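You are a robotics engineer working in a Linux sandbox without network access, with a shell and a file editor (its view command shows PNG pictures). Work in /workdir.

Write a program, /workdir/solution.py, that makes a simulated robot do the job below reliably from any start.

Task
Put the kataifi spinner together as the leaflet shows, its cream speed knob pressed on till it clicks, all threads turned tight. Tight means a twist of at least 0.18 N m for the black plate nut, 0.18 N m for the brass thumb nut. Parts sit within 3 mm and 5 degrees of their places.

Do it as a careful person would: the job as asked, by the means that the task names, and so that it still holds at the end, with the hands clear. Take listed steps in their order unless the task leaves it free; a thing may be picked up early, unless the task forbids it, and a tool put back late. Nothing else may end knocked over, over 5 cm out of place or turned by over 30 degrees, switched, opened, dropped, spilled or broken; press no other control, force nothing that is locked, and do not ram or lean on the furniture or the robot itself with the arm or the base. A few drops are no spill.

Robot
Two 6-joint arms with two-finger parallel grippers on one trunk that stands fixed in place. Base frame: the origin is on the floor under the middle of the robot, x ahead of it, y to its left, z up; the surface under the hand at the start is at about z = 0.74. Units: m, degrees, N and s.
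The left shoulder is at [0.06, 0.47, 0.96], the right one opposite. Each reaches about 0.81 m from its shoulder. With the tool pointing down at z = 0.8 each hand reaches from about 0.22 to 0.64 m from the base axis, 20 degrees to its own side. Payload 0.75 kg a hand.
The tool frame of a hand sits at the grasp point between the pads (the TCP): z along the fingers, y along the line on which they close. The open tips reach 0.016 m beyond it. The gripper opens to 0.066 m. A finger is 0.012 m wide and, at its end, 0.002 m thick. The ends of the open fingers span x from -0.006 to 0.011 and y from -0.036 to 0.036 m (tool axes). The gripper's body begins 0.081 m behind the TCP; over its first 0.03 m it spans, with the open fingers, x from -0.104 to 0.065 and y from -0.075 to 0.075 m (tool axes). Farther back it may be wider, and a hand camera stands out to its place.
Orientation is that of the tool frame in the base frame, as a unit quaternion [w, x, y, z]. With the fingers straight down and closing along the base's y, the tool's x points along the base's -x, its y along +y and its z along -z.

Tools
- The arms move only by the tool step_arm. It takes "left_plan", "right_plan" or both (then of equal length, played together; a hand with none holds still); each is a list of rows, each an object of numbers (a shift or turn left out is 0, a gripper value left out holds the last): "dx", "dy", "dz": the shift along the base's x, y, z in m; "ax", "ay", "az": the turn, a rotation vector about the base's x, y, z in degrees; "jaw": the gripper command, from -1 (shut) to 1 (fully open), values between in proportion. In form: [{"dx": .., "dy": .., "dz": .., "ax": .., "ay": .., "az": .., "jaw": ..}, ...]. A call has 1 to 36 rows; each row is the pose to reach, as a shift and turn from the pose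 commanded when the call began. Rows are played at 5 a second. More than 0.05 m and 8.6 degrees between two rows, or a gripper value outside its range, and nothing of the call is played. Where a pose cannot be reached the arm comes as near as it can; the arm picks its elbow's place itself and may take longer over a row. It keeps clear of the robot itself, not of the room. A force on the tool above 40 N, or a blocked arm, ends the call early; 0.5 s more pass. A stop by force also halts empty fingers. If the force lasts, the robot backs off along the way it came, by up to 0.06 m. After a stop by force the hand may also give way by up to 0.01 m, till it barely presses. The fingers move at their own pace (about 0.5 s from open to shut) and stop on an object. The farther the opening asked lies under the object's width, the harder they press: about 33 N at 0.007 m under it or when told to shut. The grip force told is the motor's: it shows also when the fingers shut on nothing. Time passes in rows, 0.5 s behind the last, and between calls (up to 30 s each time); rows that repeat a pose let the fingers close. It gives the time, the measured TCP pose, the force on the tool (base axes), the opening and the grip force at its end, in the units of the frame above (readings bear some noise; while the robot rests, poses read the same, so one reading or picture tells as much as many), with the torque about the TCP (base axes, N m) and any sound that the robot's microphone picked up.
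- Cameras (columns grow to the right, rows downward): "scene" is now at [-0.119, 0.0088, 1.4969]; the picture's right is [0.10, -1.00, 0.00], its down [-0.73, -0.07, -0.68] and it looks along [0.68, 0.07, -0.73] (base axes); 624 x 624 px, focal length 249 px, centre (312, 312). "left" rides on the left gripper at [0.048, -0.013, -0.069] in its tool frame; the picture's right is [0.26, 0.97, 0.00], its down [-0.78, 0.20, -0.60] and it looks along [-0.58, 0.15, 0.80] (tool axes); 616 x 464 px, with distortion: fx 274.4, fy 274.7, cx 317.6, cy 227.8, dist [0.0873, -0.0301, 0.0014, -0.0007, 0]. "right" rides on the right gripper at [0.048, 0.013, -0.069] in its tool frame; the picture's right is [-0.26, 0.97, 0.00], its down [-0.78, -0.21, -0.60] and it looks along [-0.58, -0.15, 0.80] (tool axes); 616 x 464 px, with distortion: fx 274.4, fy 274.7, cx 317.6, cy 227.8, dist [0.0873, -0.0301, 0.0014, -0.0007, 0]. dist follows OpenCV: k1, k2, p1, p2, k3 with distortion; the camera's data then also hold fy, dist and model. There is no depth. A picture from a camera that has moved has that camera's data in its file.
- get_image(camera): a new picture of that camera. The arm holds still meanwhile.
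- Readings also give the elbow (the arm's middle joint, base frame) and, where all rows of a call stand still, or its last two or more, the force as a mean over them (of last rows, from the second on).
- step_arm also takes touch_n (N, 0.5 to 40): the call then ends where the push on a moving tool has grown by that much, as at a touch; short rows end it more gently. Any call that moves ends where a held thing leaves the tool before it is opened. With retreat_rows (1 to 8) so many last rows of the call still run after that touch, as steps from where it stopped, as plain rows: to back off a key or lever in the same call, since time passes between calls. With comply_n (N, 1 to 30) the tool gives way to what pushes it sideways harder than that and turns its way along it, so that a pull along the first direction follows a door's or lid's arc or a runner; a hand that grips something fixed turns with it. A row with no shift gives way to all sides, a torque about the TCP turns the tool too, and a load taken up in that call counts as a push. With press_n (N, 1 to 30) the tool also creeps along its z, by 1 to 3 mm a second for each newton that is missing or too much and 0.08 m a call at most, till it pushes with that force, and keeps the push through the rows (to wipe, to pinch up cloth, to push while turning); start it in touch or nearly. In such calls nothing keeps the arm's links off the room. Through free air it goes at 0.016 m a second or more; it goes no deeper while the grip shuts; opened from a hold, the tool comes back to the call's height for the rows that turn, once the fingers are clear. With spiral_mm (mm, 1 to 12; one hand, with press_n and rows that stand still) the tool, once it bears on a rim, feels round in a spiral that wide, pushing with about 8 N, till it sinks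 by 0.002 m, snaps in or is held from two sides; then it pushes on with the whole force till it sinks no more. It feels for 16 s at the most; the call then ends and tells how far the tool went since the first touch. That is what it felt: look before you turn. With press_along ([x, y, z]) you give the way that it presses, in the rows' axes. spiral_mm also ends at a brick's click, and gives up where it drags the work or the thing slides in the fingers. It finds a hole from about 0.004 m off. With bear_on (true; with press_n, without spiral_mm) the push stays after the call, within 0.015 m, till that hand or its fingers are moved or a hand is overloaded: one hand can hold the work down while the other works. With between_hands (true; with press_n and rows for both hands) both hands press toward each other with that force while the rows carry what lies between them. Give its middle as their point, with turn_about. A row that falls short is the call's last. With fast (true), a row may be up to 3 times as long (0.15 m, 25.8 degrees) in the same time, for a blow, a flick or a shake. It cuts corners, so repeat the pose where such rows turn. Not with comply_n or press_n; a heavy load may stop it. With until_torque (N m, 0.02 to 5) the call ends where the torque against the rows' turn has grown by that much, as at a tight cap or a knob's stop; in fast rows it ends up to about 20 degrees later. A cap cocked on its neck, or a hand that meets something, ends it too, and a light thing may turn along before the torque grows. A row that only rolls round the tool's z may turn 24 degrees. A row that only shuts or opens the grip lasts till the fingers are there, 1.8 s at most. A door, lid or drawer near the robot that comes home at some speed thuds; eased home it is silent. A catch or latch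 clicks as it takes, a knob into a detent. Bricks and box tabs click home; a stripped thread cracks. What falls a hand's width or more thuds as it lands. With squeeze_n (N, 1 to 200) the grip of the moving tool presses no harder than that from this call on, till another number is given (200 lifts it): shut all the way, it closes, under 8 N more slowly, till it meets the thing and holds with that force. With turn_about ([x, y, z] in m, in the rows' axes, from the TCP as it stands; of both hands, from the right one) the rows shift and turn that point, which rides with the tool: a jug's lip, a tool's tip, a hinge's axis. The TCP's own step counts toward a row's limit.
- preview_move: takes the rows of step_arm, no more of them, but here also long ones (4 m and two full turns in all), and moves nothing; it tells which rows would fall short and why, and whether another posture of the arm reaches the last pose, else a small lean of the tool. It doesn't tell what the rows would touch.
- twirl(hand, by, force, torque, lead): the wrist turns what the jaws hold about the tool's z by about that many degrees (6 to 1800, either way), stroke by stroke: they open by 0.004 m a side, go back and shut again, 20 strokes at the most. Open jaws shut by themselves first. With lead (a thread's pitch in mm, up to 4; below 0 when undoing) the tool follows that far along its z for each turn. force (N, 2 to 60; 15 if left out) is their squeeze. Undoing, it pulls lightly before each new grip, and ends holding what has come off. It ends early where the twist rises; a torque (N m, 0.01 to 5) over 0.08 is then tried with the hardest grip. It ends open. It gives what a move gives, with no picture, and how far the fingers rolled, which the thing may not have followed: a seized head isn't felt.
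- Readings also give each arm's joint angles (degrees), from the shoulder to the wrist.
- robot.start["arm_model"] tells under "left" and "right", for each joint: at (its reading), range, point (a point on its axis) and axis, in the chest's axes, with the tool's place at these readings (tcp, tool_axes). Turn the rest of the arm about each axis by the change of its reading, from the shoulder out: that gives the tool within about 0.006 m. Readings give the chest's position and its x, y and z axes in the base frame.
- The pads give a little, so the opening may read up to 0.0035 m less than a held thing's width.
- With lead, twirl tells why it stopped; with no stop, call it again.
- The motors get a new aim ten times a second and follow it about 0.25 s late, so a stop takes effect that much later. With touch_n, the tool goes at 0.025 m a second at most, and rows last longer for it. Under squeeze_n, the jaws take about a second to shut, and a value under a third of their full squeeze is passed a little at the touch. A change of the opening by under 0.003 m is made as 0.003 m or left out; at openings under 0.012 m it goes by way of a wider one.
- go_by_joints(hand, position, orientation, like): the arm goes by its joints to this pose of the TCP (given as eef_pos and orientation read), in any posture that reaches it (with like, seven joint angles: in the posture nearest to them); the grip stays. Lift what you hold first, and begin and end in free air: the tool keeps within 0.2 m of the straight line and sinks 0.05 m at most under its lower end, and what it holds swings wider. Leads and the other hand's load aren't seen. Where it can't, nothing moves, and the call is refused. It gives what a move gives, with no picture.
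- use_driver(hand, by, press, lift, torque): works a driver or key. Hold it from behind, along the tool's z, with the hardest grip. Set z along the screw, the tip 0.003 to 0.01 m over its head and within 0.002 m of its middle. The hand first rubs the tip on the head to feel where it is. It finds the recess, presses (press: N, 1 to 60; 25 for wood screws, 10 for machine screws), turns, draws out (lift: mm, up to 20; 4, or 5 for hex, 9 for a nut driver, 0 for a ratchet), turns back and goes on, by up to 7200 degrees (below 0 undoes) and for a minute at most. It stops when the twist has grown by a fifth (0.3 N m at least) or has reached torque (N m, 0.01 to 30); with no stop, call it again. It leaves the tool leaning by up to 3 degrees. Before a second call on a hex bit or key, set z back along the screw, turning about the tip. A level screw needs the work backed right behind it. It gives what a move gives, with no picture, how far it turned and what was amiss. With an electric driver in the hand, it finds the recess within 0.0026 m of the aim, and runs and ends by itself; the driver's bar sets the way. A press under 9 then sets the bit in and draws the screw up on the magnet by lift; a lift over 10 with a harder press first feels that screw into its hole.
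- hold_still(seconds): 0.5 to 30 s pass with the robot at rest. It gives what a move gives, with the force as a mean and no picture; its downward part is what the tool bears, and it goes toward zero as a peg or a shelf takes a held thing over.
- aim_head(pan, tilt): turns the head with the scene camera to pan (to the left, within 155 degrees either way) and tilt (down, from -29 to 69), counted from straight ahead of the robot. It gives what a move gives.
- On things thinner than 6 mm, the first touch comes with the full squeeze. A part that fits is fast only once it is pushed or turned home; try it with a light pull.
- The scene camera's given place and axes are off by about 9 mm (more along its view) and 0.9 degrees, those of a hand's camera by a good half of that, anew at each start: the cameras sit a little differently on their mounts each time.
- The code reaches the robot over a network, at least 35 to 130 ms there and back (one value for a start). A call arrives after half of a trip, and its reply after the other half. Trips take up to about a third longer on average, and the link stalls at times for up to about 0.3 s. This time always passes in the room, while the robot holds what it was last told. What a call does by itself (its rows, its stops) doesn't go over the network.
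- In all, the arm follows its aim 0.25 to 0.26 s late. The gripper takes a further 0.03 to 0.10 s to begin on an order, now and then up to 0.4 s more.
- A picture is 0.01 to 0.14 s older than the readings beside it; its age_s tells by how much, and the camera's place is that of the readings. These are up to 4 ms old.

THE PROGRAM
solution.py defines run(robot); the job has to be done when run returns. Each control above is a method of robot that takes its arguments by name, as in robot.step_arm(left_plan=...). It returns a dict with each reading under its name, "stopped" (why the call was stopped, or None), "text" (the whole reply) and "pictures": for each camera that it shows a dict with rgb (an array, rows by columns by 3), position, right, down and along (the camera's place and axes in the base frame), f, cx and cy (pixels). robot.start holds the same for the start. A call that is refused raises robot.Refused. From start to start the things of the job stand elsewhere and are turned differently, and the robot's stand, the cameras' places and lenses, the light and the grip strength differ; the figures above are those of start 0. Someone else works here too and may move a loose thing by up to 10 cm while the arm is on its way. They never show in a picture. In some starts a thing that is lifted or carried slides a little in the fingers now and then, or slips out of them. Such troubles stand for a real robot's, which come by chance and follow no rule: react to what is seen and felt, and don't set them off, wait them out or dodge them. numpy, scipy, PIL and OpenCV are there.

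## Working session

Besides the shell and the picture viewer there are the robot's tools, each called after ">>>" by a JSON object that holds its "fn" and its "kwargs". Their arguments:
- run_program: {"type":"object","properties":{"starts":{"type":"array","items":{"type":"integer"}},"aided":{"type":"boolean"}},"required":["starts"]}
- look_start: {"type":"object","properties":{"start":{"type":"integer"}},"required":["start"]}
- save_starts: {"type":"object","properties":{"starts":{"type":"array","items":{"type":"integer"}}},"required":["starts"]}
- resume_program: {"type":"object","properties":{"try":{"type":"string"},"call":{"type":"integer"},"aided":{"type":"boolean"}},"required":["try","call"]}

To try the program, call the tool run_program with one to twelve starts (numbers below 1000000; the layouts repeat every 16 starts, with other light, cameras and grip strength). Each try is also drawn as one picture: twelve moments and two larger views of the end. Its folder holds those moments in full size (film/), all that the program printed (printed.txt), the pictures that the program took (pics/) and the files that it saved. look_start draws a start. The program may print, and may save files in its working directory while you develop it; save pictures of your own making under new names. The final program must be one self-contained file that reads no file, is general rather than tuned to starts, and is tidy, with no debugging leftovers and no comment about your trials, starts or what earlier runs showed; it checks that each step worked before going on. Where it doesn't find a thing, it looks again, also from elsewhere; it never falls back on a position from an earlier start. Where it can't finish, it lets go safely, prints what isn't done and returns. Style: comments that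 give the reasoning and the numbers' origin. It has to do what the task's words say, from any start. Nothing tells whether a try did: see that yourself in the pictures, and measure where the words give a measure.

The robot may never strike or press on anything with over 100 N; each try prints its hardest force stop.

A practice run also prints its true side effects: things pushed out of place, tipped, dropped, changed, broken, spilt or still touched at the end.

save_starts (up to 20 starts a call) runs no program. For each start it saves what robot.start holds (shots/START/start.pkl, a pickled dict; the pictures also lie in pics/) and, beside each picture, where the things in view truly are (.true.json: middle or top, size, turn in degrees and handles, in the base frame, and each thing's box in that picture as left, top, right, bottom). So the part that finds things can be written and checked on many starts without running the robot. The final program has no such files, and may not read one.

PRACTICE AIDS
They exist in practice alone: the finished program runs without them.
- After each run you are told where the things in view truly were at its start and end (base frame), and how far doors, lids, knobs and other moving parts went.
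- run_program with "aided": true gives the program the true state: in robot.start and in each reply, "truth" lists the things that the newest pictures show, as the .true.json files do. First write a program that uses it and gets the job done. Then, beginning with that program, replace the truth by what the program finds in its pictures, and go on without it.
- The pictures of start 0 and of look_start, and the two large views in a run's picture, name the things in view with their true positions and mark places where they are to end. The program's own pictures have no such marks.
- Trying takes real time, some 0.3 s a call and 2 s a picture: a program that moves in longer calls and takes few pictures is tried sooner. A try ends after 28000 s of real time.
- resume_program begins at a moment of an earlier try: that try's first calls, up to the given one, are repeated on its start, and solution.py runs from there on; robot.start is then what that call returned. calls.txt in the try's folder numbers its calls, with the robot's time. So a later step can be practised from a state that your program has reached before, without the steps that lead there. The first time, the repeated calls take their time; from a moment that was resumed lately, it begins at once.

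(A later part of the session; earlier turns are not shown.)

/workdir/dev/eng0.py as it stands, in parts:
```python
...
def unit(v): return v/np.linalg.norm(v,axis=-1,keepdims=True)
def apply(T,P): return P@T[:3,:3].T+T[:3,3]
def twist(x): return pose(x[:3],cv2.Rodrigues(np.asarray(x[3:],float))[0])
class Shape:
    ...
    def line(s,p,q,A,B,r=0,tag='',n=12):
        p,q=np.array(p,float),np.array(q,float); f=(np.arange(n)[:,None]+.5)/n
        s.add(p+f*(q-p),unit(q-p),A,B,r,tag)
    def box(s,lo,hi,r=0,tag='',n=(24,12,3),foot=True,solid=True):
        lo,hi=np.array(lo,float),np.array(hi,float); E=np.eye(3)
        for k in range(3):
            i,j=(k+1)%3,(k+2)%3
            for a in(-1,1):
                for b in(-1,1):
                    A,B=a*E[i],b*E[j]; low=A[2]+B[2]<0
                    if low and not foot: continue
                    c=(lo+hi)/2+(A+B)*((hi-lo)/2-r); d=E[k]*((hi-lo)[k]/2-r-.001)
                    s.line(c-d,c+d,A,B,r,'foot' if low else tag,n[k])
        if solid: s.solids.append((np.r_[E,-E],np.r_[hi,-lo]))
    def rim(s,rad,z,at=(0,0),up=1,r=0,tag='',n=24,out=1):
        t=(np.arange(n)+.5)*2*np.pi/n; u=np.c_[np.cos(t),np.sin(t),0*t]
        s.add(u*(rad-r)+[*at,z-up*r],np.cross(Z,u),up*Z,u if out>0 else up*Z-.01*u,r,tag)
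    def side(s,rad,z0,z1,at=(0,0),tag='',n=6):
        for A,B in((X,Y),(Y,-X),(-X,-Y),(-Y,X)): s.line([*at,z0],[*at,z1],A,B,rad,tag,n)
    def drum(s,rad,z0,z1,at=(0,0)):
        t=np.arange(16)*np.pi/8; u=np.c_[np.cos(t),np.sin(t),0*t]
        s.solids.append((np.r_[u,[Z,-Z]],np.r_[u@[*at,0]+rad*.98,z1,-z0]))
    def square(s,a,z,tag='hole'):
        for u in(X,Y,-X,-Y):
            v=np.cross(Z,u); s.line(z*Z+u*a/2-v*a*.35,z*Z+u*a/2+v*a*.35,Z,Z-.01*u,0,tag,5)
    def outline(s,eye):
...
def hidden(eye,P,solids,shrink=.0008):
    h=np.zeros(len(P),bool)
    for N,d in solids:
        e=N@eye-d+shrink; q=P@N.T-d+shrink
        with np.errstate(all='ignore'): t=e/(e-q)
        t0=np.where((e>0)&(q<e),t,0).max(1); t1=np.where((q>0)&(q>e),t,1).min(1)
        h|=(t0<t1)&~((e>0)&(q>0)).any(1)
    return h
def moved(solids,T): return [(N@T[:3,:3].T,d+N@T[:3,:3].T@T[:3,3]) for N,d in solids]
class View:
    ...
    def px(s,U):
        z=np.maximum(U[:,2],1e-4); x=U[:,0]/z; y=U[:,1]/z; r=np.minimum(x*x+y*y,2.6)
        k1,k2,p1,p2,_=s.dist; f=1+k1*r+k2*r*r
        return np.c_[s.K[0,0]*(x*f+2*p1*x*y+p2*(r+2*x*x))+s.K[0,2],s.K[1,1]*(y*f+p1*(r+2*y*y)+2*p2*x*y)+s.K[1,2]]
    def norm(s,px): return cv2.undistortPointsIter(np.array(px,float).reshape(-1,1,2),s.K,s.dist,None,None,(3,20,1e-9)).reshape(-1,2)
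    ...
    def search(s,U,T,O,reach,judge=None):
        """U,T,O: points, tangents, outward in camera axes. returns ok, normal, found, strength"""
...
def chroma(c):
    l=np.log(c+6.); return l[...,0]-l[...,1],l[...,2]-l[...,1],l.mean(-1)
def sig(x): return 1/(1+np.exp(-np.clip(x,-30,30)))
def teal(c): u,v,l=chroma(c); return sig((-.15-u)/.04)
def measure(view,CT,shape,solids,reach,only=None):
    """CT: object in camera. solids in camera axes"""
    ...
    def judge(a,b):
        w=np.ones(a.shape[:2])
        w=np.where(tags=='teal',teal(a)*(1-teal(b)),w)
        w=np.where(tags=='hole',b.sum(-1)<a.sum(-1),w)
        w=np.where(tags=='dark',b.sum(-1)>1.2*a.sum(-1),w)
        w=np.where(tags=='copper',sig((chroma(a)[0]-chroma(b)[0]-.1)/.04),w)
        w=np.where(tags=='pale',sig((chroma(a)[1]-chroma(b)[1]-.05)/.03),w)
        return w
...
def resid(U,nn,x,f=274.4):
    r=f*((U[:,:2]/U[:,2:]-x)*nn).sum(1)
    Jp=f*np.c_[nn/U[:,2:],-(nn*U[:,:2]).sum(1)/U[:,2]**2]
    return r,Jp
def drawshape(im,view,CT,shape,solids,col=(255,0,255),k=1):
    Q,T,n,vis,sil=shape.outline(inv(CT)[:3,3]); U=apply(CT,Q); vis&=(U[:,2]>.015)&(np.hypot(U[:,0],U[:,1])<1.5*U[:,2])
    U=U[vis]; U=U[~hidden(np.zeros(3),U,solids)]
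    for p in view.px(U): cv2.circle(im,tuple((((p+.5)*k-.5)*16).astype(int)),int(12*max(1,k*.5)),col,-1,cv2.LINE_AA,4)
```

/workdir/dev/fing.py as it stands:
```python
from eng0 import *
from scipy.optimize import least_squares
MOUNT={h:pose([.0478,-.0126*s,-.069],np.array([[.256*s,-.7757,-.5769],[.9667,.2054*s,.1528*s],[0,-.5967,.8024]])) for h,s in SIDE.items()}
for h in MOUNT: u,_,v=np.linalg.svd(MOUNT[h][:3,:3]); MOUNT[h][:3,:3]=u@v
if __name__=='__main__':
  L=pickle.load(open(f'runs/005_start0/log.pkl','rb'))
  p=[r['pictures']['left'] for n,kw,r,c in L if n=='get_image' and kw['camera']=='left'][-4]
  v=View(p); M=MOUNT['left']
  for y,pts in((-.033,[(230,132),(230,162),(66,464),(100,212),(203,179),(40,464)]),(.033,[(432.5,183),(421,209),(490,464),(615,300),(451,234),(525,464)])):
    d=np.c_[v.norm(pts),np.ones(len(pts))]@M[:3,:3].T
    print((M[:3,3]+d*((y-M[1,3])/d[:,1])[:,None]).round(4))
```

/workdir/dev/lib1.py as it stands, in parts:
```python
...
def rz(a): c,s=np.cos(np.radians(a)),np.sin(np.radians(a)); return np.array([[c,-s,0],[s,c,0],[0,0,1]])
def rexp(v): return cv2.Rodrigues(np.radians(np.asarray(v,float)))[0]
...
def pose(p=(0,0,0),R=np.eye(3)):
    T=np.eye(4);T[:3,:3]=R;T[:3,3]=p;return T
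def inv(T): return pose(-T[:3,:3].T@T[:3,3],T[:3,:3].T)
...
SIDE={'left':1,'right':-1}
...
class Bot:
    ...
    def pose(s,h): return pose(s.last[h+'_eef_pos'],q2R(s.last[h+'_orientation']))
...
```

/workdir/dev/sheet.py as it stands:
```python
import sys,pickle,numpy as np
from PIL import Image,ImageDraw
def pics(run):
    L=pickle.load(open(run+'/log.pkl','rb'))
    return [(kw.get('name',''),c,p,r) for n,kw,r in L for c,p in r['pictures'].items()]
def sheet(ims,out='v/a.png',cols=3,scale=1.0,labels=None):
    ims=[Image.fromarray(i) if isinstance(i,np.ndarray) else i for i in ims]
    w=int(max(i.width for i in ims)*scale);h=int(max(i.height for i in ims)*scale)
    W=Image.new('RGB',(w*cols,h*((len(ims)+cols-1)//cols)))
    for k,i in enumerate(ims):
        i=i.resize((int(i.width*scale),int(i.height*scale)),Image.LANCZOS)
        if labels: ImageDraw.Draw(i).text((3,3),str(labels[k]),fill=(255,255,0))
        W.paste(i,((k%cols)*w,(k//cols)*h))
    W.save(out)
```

```bash
cd /workdir; cat > dev/fingfit.py <<'EOF'
from fing import *
def lines(P):
    xb0,xb1,xa0,zt,yc0,xc0,xc1,yc1,yb0,yb1=P
    return [((xb0,yb0,zt),(xb1,yb1,-.045),-X,22),((xb0,yb0,zt),(xa0,yb0,zt),Z,5),((xc0,yc0,zt),(xc1,yc1,-.03),X+Y,22)]
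def pts(P,o):
    Q=[];T=[];O=[]
    for s in(-1,1):
        for p,q,out,n in lines(P):
            f=np.linspace(.25,.75,n)[:,None] if n<10 else np.linspace(.06,1,n)[:,None]
            p,q=np.array(p),np.array(q); m=np.array([1,s,1])
            Q.append((p+f*(q-p)+[0,o/2,0])*m); T.append(np.tile(unit(q-p)*m,(n,1))); O.append(np.tile(out*m,(n,1)))
    return np.concatenate(Q),np.concatenate(T),np.concatenate(O)
cams=[]
for st in (0,5,10):
    L=pickle.load(open(f'runs/005_start{st}/log.pkl','rb'))
    for h in SIDE:
        V=[(View(r['pictures'][h]),L[i-1][2][h+'_opening']) for i,(n,kw,r,c) in enumerate(L) if n=='get_image' and kw['camera']==h and L[i-1][0]=='step_arm']
        cams.append((h,V[:2],st))
for st in range(16):
    if st in(0,5,10): continue
    d=pickle.load(open(f'shots/{st}/start.pkl','rb'))
    for h in SIDE: cams.append((h,[(View(d['pictures'][h]),.066)],st))
P=np.array([-.006,-.008,.006,.016,.002,.006,.02,.018,0,0]); P0=P.copy()
E=np.zeros((len(cams),6))
def judge(a,b): return (b.sum(-1)>1.25*a.sum(-1))*sig((85-a.max(-1))/8)*sig((b.max(-1)-55)/8)
for it,reach in enumerate([40,30,20,12,8,5,3,3,3]):
    D=[]
    for c,(h,V,st) in enumerate(cams):
        CT=inv(MOUNT[h]@twist(E[c]))
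        for v,o in V:
            Q,T,O=pts(P,o); R=CT[:3,:3]
            ok,nn,x,w,f=v.search(apply(CT,Q),T@R.T,O@R.T,reach,judge); D.append((c,o,ok,nn,x))
    def res(z):
        p=z[:10];e=z[10:].reshape(-1,6)
        out=[]
        for c,o,ok,nn,x in D:
            r=resid(apply(inv(MOUNT[cams[c][0]]@twist(e[c])),pts(p,o)[0]),nn,x)[0][ok]
            k=max(.4,reach/6); out.append(np.sign(r)*np.sqrt(np.log1p((r/k)**2)))
        return np.concatenate(out+[(e/np.r_[[.003]*3,[.005]*3]).ravel(),(p-P0)/np.array([1,10,10,.1,10,10,10,10,.1,10])*1e3])
    s=least_squares(res,np.r_[P,E.ravel()],x_scale=.001,max_nfev=8)
    P=s.x[:10];E=s.x[10:].reshape(-1,6); print(reach,(P*1e3).round(2),np.median(np.abs(s.fun)))
for c,(h,V,st) in enumerate(cams): print(st,h,(E[c,:3]*1e3).round(1),np.degrees(E[c,3:]).round(2))
print(E.mean(0),E.std(0))
pickle.dump({(st,h):E[c] for c,(h,V,st) in enumerate(cams)},open('dev/mounts.pkl','wb'))
ims=[]
for c in (0,1,3,9):
  h,V,st=cams[c]
  for v,o in V:
    im=(255*(v.rgb/255)**.6).astype(np.uint8)
    for p in v.px(apply(inv(MOUNT[h]@twist(E[c])),pts(P,o)[0])): cv2.circle(im,tuple((p*16).astype(int)),16,(255,0,255),-1,cv2.LINE_AA,4)
    ims.append(im)
sheet(ims[:6])
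EOF
cd dev; ln -sf ../runs ../shots ../v . ; ln -sf . dev; time python3 fingfit.py
```

```text
40 [ -2.54 -20.19  14.19  15.98   3.19   7.73  17.39  22.69   0.09   4.52] 0.10473085226137102
30 [ -2.24 -23.26   8.18  15.99   2.87   7.53  17.16  21.68   0.04   5.74] 0.06348754061029765
20 [ -2.19 -23.54   7.64  15.99   2.81   7.52  17.12  21.79   0.03   5.85] 0.06009302633950819
12 [ -2.15 -23.63   7.2   15.99   2.74   7.55  17.11  21.79   0.03   5.89] 0.06480753783024593
8 [-2.130e+00 -2.367e+01  5.940e+00  1.599e+01  2.650e+00  7.580e+00
  1.712e+01  2.174e+01  2.000e-02  5.910e+00] 0.07190939521813278
5 [-2.100e+00 -2.375e+01  4.430e+00  1.599e+01  2.540e+00  7.630e+00
  1.713e+01  2.177e+01  1.000e-02  5.950e+00] 0.09163206119066142
3 [-2.040e+00 -2.388e+01  3.370e+00  1.599e+01  2.410e+00  7.690e+00
  1.713e+01  2.184e+01 -2.000e-02  6.010e+00] 0.1342683753728852
3 [-2.050e+00 -2.388e+01  6.810e+00  1.599e+01  2.430e+00  7.670e+00
  1.714e+01  2.179e+01 -2.000e-02  6.010e+00] 0.1349640887867896
3 [-2.060e+00 -2.387e+01  7.110e+00  1.599e+01  2.450e+00  7.670e+00
  1.713e+01  2.183e+01 -2.000e-02  6.000e+00] 0.1363175216675348
0 left [-4.5  3.3  6.4] [-0.41 -0.13  0.15]
0 right [ 3.2 -0.3 -2.4] [-0.1  -0.29  0.3 ]
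5 left [ 1.8 -2.1  7.1] [ 0.02  0.11 -0.51]
5 right [ 2.5 -4.3 -3.4] [ 0.05 -0.08  0.04]
10 left [-0.8 -0.6  5.9] [-0.04  0.19 -0.04]
10 right [-0.3  0.1  1.6] [ 0.43 -0.06 -0.17]
1 left [0.7 0.4 3.9] [ 0.21 -0.06 -0.01]
1 right [-3.3 -1.1  3.9] [0.58 0.41 0.2 ]
2 left [-2.1  2.1  1.8] [-0.02  0.63 -0.31]
2 right [-4.6 -2.6  3.7] [-0.21 -0.11 -0.11]
3 left [ 1.8  2.4 11.6] [-0.01  0.31  0.06]
3 right [ 1.2  2.3 -7.8] [-0.39 -0.33  0.47]
4 left [ 0.8 -3.3  0.8] [0.03 0.29 0.29]
4 right [ 1.8  3.4 16. ] [-0.29  0.    0.03]
6 left [-1.8  4.9  8.7] [-0.51 -0.06  0.11]
6 right [-2.5 -0.3  2.6] [0.03 0.14 0.26]
7 left [ 1.7 -3.5  6. ] [-0.21  0.18 -0.19]
7 right [ 2.3 -1.4 -0.9] [ 0.05 -0.11 -0.17]
8 left [  3.2  -2.4 -12.7] [-0.02  0.37 -0.39]
8 right [-4.2  1.4  5.9] [-0.01 -0.11  0.  ]
9 left [-5.   5.7 -3.7] [0.36 0.42 0.12]
9 right [-0.4  2.7 -4.5] [ 0.44 -0.38  0.39]
11 left [ -2.1  -0.5 -10.9] [-0.91  0.3   0.24]
11 right [-1.6  0.6  7.8] [-0.09 -0.02  0.16]
12 left [-4.3  6.8 -6. ] [-0.04  0.14  0.25]
12 right [-0.3  3.6 -0.6] [0.46 0.39 0.23]
13 left [ 1.  -1.9  6.6] [-0.1  -0.14  0.38]
13 right [-1.5  2.2 -6.7] [-0.1  -0.35 -0.24]
14 left [ 3.3 -7.3  1.1] [-0.21  0.03  0.05]
14 right [-4.4  3.1 -0.6] [-0.06 -0.29  0.08]
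15 left [4.  3.8 2. ] [ 0.23  0.16 -0.09]
15 right [  1.5   5.4 -11.3] [-0.16  0.18  0.25]
[-0.00040143  0.00070857  0.00099496 -0.00054605  0.00093969  0.00099908] [0.00267638 0.00319191 0.0066114  0.00518356 0.0043895  0.0040218 ]
real	1m15.549s
user	1m25.346s
sys	0m0.424s
```

View /workdir/v/a.png

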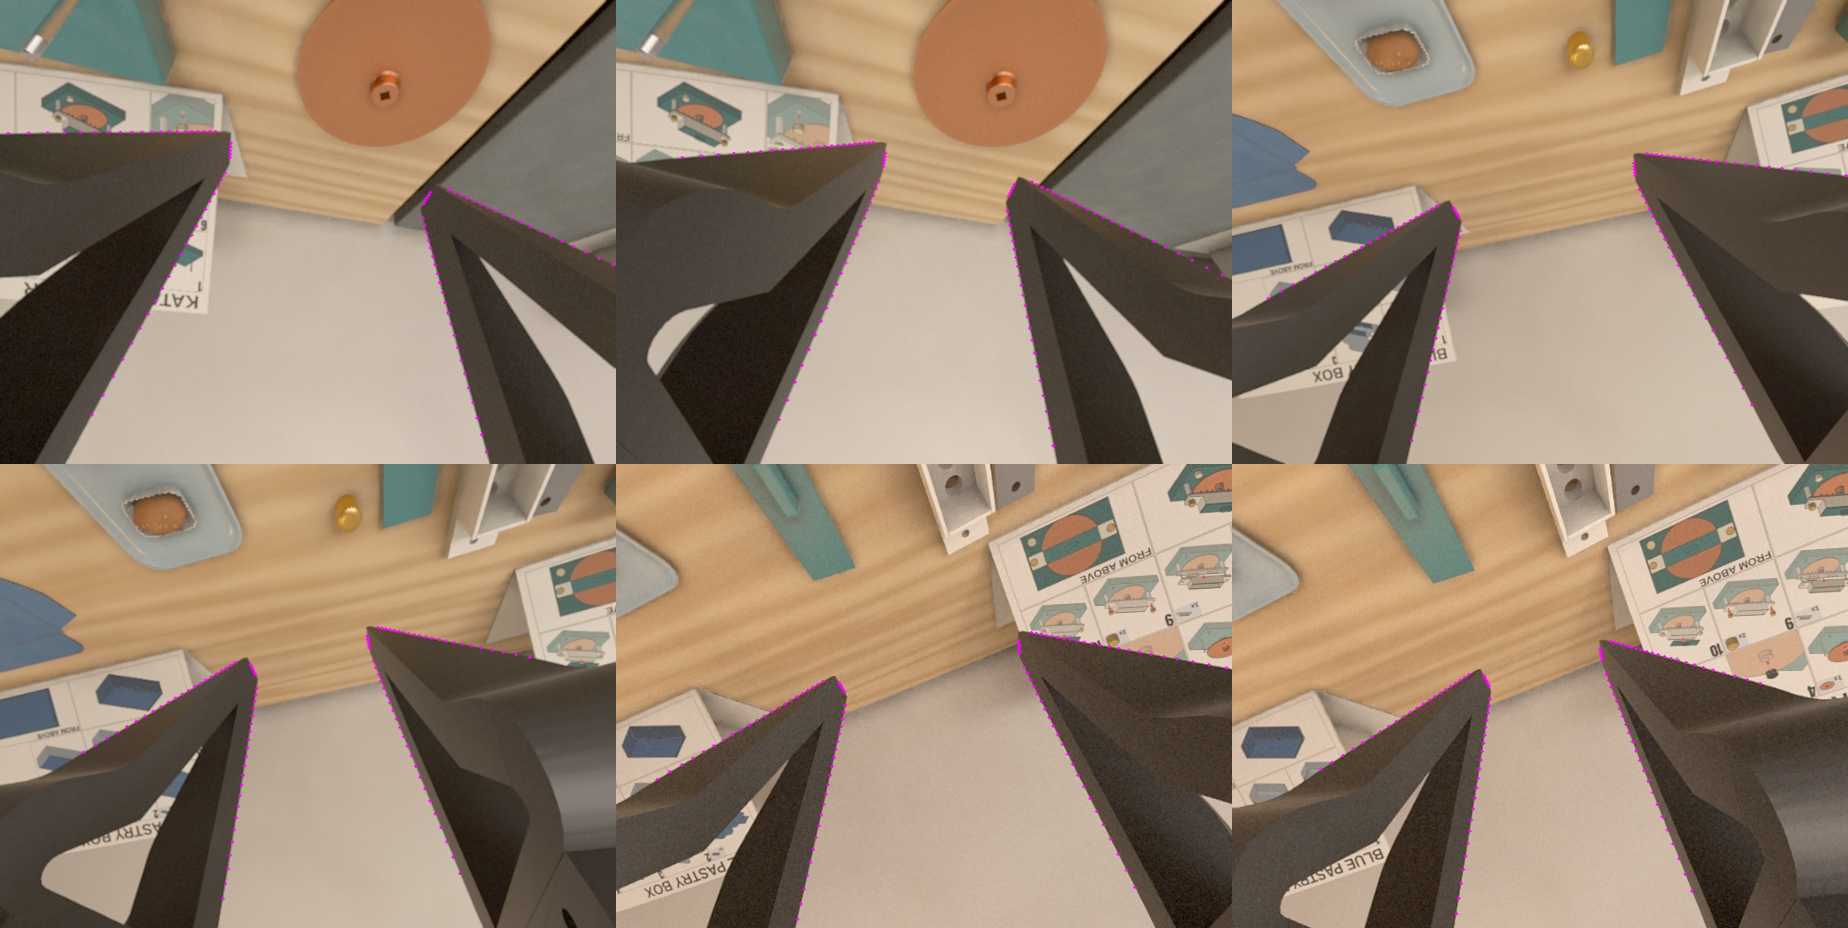

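```bash
cd /workdir/dev; cat > bundle.py <<'EOF'
from fing import *
from scipy.spatial import ConvexHull
np.set_printoptions(suppress=True,linewidth=170)
def hull(P): e=np.unique(ConvexHull(P).equations.round(9),axis=0); return e[:,:3],-e[:,3]
def fingerpts(o,s):
    m=np.array([1,s,1])
    a=np.array([[x,y,.016] for x in(-.0021,.0077) for y in(0,.0025)]+[[x,y,-.045] for x in(-.024,.0205) for y in(.004,.029)])
    b=np.array([[x,y,z] for x,z in((.015,-.036),(.03,-.041),(.039,-.052),(.039,-.08),(-.035,-.08),(-.024,-.045)) for y in(.002,.034)])
    return [(q+[0,o/2,0])*m for q in(a,b)]
def fingers(o,grow=.001): return [(N,d+grow) for s in(-1,1) for N,d in map(hull,fingerpts(o,s))]
def blockmask(v,M,o):
    m=np.zeros(v.rgb.shape[:2],np.uint8)
    g=np.stack(np.meshgrid(np.arange(0,616,4),np.arange(0,464,4)),-1).reshape(-1,2)+1.5
    d=np.c_[v.norm(g),np.ones(len(g))]*.3
    h=hidden(M[:3,3],apply(M,d),fingers(o),0).reshape(116,154).astype(np.uint8)
    return cv2.dilate(cv2.resize(h,(616,464),interpolation=cv2.INTER_NEAREST),np.ones((3,3),np.uint8))
PAR=dict(bl=.32,bw=.21,bh=.045,br=.005,px=.14,pr=.004,ph=.151,wx=.125,wy=-.075,wr=.01,wz=.046,sa=.01,sz=.081,st=.095,
 barl=.31,barw=.04,bart=.01,bx=.14,bxr=.005,n1=.04,n2=.0625,n3=.085,nr=.0043,
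 hl=.31,hw=.052,ht=.01,hb=.2,hh=.056,hwall=.004,hx=.14,hxr=.005,
 plr=.105,plt=.004,por=.015,poh=.022,poa=.011,hur=.022,huh=.014,hua=.011)
def shapes(p):
    g=type('o',(),p); S={}
    s=S['spinner base']=Shape(); s.box([-g.bl/2,-g.bw/2,0],[g.bl/2,g.bw/2,g.bh],g.br,'teal',(30,20,3))
    for x in(-g.px,g.px): s.side(g.pr,g.bh+.04,g.ph-.003,(x,0),n=12); s.rim(g.pr,g.ph,(x,0),r=.0012,n=10); s.drum(g.pr,g.bh,g.ph,(x,0))
    s.rim(g.wr,g.wz,(g.wx,g.wy),n=20); s.drum(.003,g.bh,.06,(g.wx,g.wy))
    s.box([-g.sa/2,-g.sa/2,g.bh],[g.sa/2,g.sa/2,g.sz],0,'',(3,3,6),foot=False); s.side(g.pr,g.sz+.002,g.st-.002,n=4); s.rim(g.pr,g.st,r=.0012,n=10); s.drum(g.pr,g.sz,g.st)
    s=S['nozzle bar']=Shape(); s.box([-g.barl/2,-g.barw/2,0],[g.barl/2,g.barw/2,g.bart],0,'',(24,6,1))
    for k in(-1,1):
        s.rim(g.bxr,g.bart,(k*g.bx,0),tag='hole',n=10,out=-1)
        for x in(g.n1,g.n2,g.n3): s.rim(g.nr,g.bart,(k*x,0),tag='hole',n=10,out=-1)
    s=S['white batter hopper']=Shape()
    s.box([-g.hb/2,-g.hw/2,g.ht],[g.hb/2,g.hw/2,g.hh],0,'',(20,6,4),foot=False); s.solids.append(Shape.__new__(Shape) and (np.r_[np.eye(3),-np.eye(3)],np.array([g.hl/2,g.hw/2,g.ht,g.hl/2,g.hw/2,0])))
    for k in(-1,1):
        s.rim(g.hxr,g.ht,(k*g.hx,0),tag='hole',n=10,out=-1)
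        s.line([k*g.hl/2,-g.hw*.45,g.ht],[k*g.hl/2,g.hw*.45,g.ht],Z,k*X,n=6)
        s.line([k*(g.hb/2-g.hwall),-g.hw*.38,g.hh],[k*(g.hb/2-g.hwall),g.hw*.38,g.hh],Z,Z-.01*k*X,tag='hole',n=6)
        s.line([-.09,k*(g.hw/2-g.hwall),g.hh],[.09,k*(g.hw/2-g.hwall),g.hh],Z,Z-.01*k*Y,tag='hole',n=16)
        for j in(-1,1): s.line([k*.105,j*g.hw/2,g.ht],[k*.15,j*g.hw/2,g.ht],Z,j*Y,n=6)
    s=S['copper hot plate']=Shape(); s.rim(g.plr,g.plt,r=.001,tag='copper',n=60); s.drum(g.plr,0,g.plt); s.drum(g.por,0,g.poh); s.square(g.poa,g.poh); s.side(g.por,.008,g.poh-.002,n=3); s.rim(g.por,g.poh,r=.0006,n=16)
    s=S['black drive hub']=Shape(); s.rim(g.hur,g.huh,tag='dark',n=24); s.drum(g.hur,0,g.huh); s.square(g.hua,g.huh,''); s.side(g.hur,.003,g.huh-.001,tag='dark',n=3)
    return S
def load(run,st):
    L=pickle.load(open(run+'/log.pkl','rb')); E=pickle.load(open('mounts.pkl','rb')); V=[]; obj={}
    for n,kw,r,c in L:
        for t in r['truth']:
            if t['name'] in ('spinner base','nozzle bar','white batter hopper','copper hot plate','black drive hub'): obj.setdefault(t['name'],np.array([*t['centre'][:2],np.radians(t['yaw'])]))
        if 'left_eef_pos' in r: last=r
        if n=='get_image' and kw['camera']!='scene':
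            h=kw['camera']; v=View(r['pictures'][h]); v.h=h; v.last=last; v.cmd=c[h]; v.o=last[h+'_opening']
            if v.o<.06: continue
            v.M=MOUNT[h]@twist(E[st,h]); v.block=blockmask(v,v.M,v.o); v.tool=v.read@inv(MOUNT[h]); v.C=v.tool@v.M; V.append(v)
    return V,obj
def opose(o): return pose([o[0],o[1],.74],rz(np.degrees(o[2])))
def coarse(v,S,obj):
    ims=cv2.resize(v.img,(154,116),interpolation=cv2.INTER_AREA); u,_,l=chroma(ims)
    free=cv2.resize(v.block,(154,116),interpolation=cv2.INTER_NEAREST)==0
    g=np.stack(np.meshgrid(np.arange(0,616,8),np.arange(0,464,8)),-1).reshape(-1,2)+1.5
    w=((teal(ims)-.5)*free)[::2,::2].ravel(); k=w!=0; d=np.c_[v.norm(g),np.ones(len(g))][k]; w=w[k]
    B=opose(obj['spinner base']); best=(-1e9,)
    for a in np.stack(np.meshgrid(*[np.arange(-7.5,7.6,1.5)]*3),-1).reshape(-1,3):
        C=v.tool@pose(R=rexp(a))@v.M; T=inv(B)@C; D=d@T[:3,:3].T
        t0=(np.array([-.16,-.105,0])-T[:3,3])/D; t1=(np.array([.16,.105,.045])-T[:3,3])/D
        hit=np.maximum(np.minimum(t0,t1).max(1),0)<np.maximum(t0,t1).min(1)
        sc=w[hit].sum()-.05*(a@a)
        if sc>best[0]: best=(sc,C)
    v.C=best[1]
def solve(sets,par,reach,free=(),only=None,its=3):
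    S=shapes(par); D=[]
    for V,obj in sets:
        for v in V:
            solids=[s for n in obj for s in moved(S[n].solids,inv(v.C)@opose(obj[n]))]
            v.D={n:measure(v,inv(v.C)@opose(obj[n]),S[n],solids,reach,only) for n in obj}
    nv=sum(len(V) for V,o in sets); no=sum(len(o) for V,o in sets); N=6*nv+3*no+len(free)
    for it in range(its):
        S=shapes(par); dS=[shapes({**par,k:par[k]+1e-5}) for k in free]
        H=np.zeros((N,N)); g=np.zeros(N); iv=0; io=6*nv; allr=[]
        for V,obj in sets:
            for v in V:
                v.H=np.zeros((6,6)); v.n=0; v.r=[]
                for k,n in enumerate(obj):
                    i,nn,x,w,f=v.D[n]
                    if not len(i): continue
                    CT=inv(v.C)@opose(obj[n]); eye=inv(CT)[:3,3]; Q=S[n].outline(eye)[0][i]; U=apply(CT,Q)
                    r,Jp=resid(U,nn,x); Jc=-np.c_[Jp,np.cross(U,Jp)]; Jw=Jp@v.C[:3,:3].T; Jo=Jp@CT[:3,:3]
                    J=np.c_[Jc,Jw[:,:2],np.cross(Q,Jo)[:,2]]
                    if free: J=np.c_[J,np.array([((s[n].outline(eye)[0][i]-Q)*Jo).sum(1)/1e-5 for s in dS]).T]
                    c=max(.35,reach/5); W=1/(1+(r/c)**2)**2/c**2*np.minimum(1,w/15)*np.where(S[n].tags[i]=='foot',.02,1)
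                    idx=np.r_[6*iv:6*iv+6,io+3*k:io+3*k+3,N-len(free):N]
                    H[np.ix_(idx,idx)]+=J.T@(W[:,None]*J); g[idx]+=J.T@(W*r); allr.append(r); v.H+=Jc.T@(W[:,None]*Jc); v.n+=(np.abs(r)<.7).sum(); v.r.append(r)
                H[6*iv:6*iv+6,6*iv:6*iv+6]+=np.diag(1/np.r_[[.003]*3,[.02]*3]**2); iv+=1
            for k,n in enumerate(obj):
                H[io+3*k:io+3*k+3,io+3*k:io+3*k+3]+=np.eye(3)*(1e14 if n=='spinner base' or reach>6 else 1e4)
            io+=3*len(obj)
        for k in range(len(free)): H[N-1-k,N-1-k]+=1e6
        d=-np.linalg.solve(H,g); iv=0; io=6*nv
        for V,obj in sets:
            for v in V: v.C=v.C@twist(d[6*iv:6*iv+6]); iv+=1
            for k,n in enumerate(obj): obj[n]=obj[n]+d[io+3*k:io+3*k+3]
            io+=3*len(obj)
        for k,n in enumerate(free): par[n]+=d[N-len(free)+k]
    allr=np.concatenate(allr); print(reach,len(allr),np.median(np.abs(allr)).round(3))
def show(v,obj,par,k=1):
    S=shapes(par); im=cv2.resize((255*(v.rgb/255)**.8).astype(np.uint8),None,fx=k,fy=k,interpolation=cv2.INTER_CUBIC)
    solids=[s for n in obj for s in moved(S[n].solids,inv(v.C)@opose(obj[n]))]+moved(fingers(v.o),inv(v.M))
    for n in obj: drawshape(im,v,inv(v.C)@opose(obj[n]),S[n],solids,k=k)
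    c,_=cv2.findContours(v.block,cv2.RETR_LIST,cv2.CHAIN_APPROX_NONE); cv2.drawContours(im,[q*k for q in c],-1,(0,255,0),1)
    return im
if __name__=='__main__':
    sets=[load(f'runs/005_start{st}',st) for st in(0,5,10)]; par=dict(PAR)
    for V,obj in sets:
        for v in V: coarse(v,None,obj)
    for reach in(16,10,6): solve(sets,par,reach,only=['teal','copper','dark'])
    for reach in(5,4,3): solve(sets,par,reach)
    pickle.dump((sets,par),open('/tmp/b1.pkl','wb'))
    V,obj=sets[0]; sheet([show(V[i],obj,par) for i in (0,4,8,12,16,20,27,33,40)])
EOF
time python3 bundle.py
```

```text
16 4989 0.971
10 4742 0.376
6 4443 0.218
5 34988 1.174
4 33697 0.824
3 31682 0.599
real	0m56.907s
user	0m55.418s
sys	0m1.624s
```

View /workdir/v/a.png

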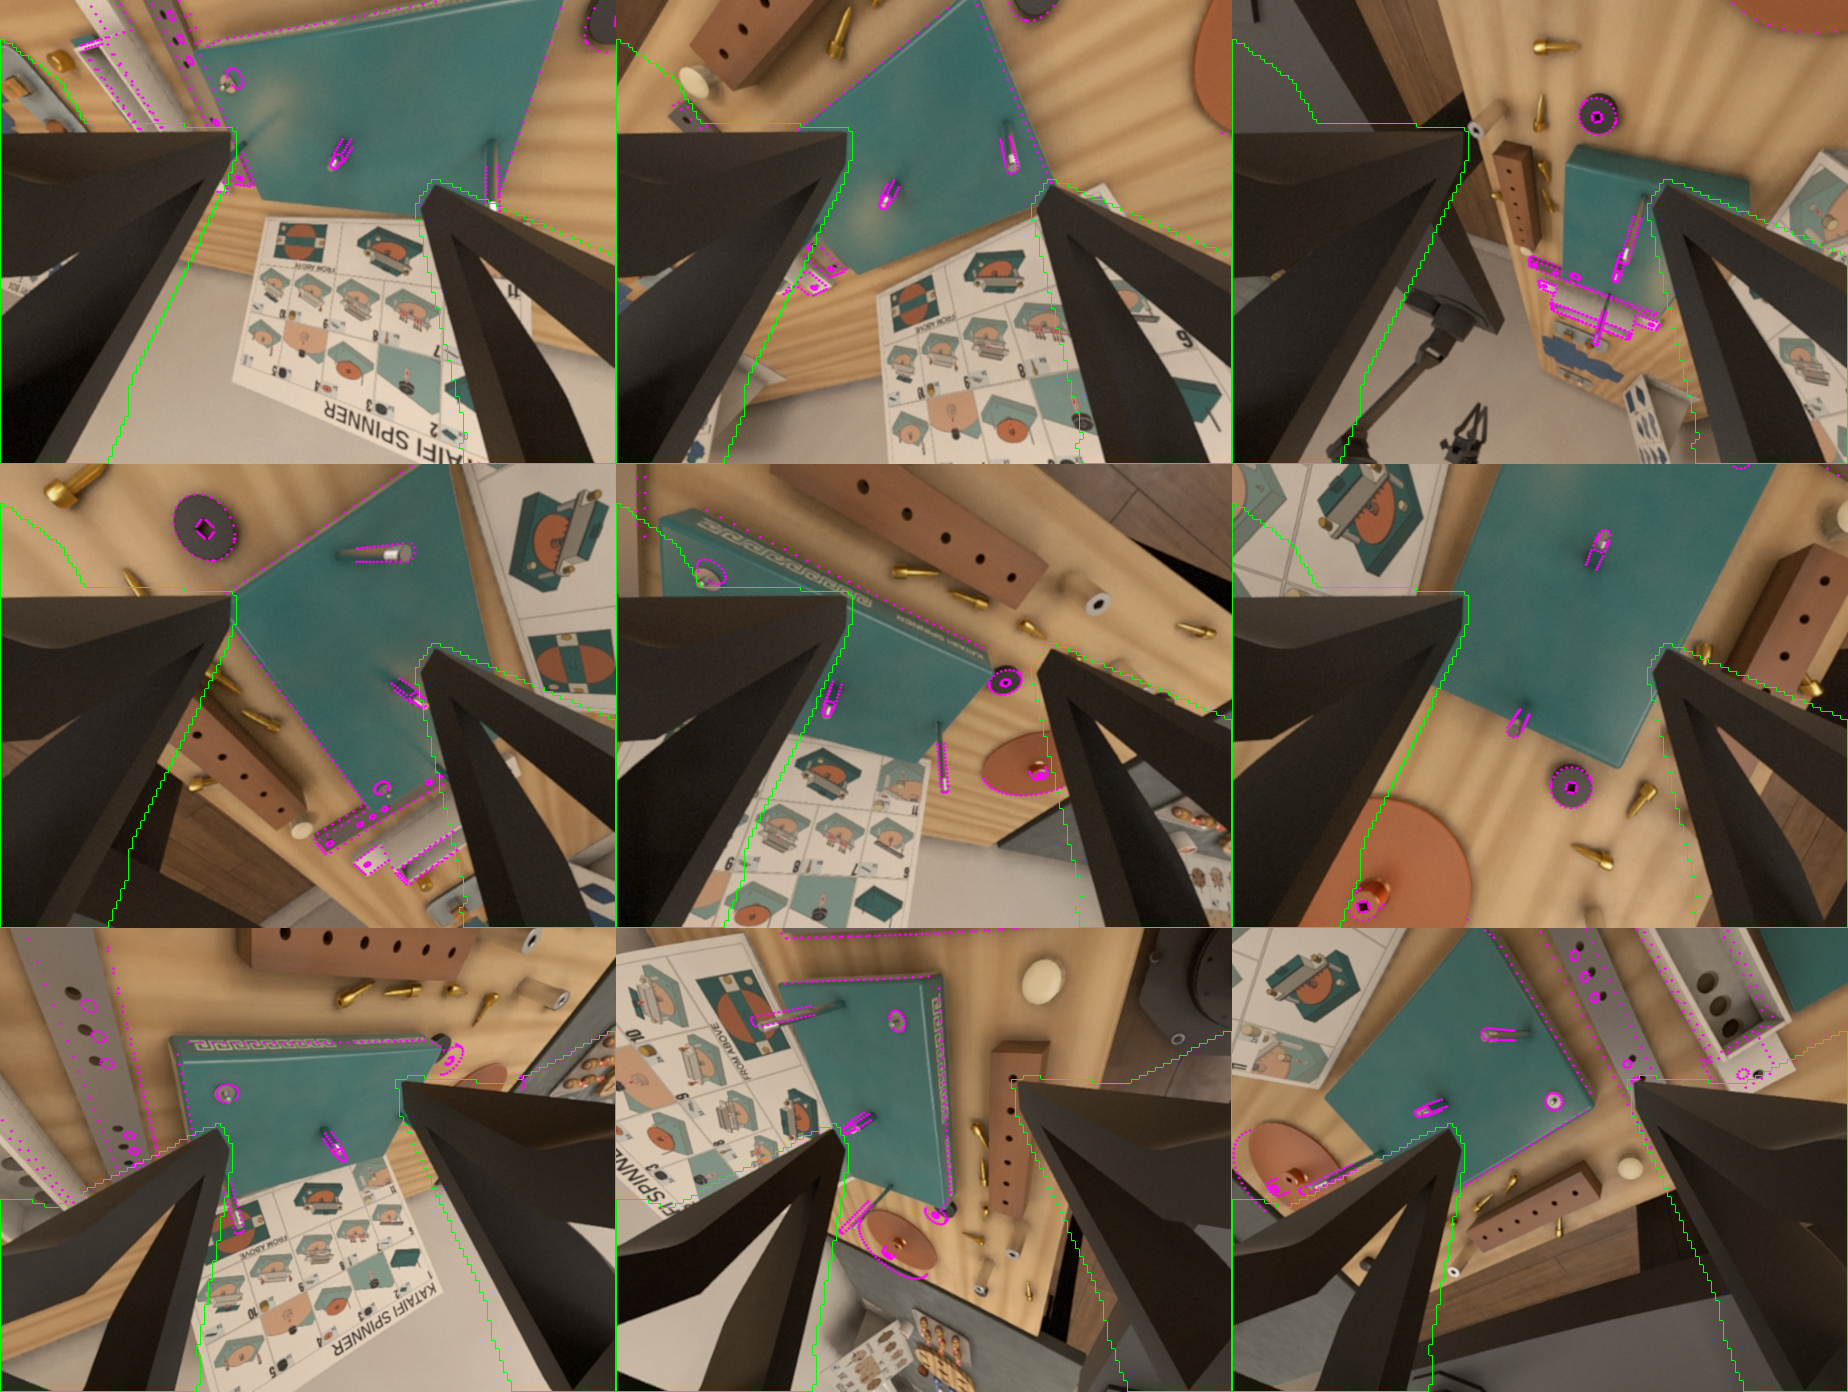

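```bash
cd /workdir/dev; python3 - <<'EOF'
s=open('eng0.py').read()
s=s.replace("        if solid: s.solids.append((np.r_[E,-E],np.r_[hi,-lo]))","""        N=np.r_[E,-E]
        if r: N=np.r_[N,[unit(a*E[k]*u+b*E[k-1]*w) for k in range(3) for a in(-1,1) for b in(-1,1) for u,w in((1,2),(2,1))]]
        if solid: s.solids.append((N,N@(lo+hi)/2+np.abs(N)@((hi-lo)/2-r)+r))""")
s=s.replace("'foot' if low else tag","tag+'foot' if low else tag")
s=s.replace("w=np.where(tags=='teal',","w=np.where((tags=='teal')|(tags=='tealfoot'),")
open('eng0.py','w').write(s)
s=open('bundle.py').read()
s=s.replace("np.where(S[n].tags[i]=='foot',.02,1)","np.where(np.char.endswith(S[n].tags[i],'foot'),.02 if reach<8 else .3,1)")
s=s.replace("only=['teal','copper','dark']","only=['teal','tealfoot','copper','dark']")
s=s.replace("wx=.125,wy=-.075","wx=.128,wy=-.072")
s=s.replace("    for reach in(5,4,3): solve(sets,par,reach)\n","""    for reach in(5,4,4): solve(sets,par,reach,free=['bh','wx','wy','px','n1','n2','n3','bx','hx','wr'])
    fr=[k for k in par if k not in('bl','br','wz')]
    for reach in(3,2,2): solve(sets,par,reach,free=fr)
    print({k:round(float(v)*1e3,2) for k,v in par.items()})
""")
open('bundle.py','w').write(s)
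EOF
time python3 bundle.py
```

```text
16 12665 0.967
10 12401 0.441
6 11614 0.273
5 41633 0.818
4 40860 0.56
4 39436 0.453
3 37907 0.269
2 35955 0.215
2 36141 0.2
{'bl': 320.0, 'bw': 209.78, 'bh': 49.14, 'br': 5.0, 'px': 140.56, 'pr': 3.8, 'ph': 150.9, 'wx': 128.24, 'wy': -72.53, 'wr': 9.01, 'wz': 46.0, 'sa': 9.75, 'sz': 84.54, 'st': 97.29, 'barl': 311.37, 'barw': 40.38, 'bart': 9.51, 'bx': 140.59, 'bxr': 4.34, 'n1': 36.16, 'n2': 61.26, 'n3': 86.38, 'nr': 3.99, 'hl': 311.88, 'hw': 52.13, 'ht': 13.43, 'hb': 200.08, 'hh': 56.19, 'hwall': 3.92, 'hx': 140.58, 'hxr': 4.39, 'plr': 105.56, 'plt': 5.87, 'por': 15.11, 'poh': 21.83, 'poa': 10.76, 'hur': 21.89, 'huh': 13.46, 'hua': 10.83}
real	1m35.629s
user	1m34.588s
sys	0m1.140s
```

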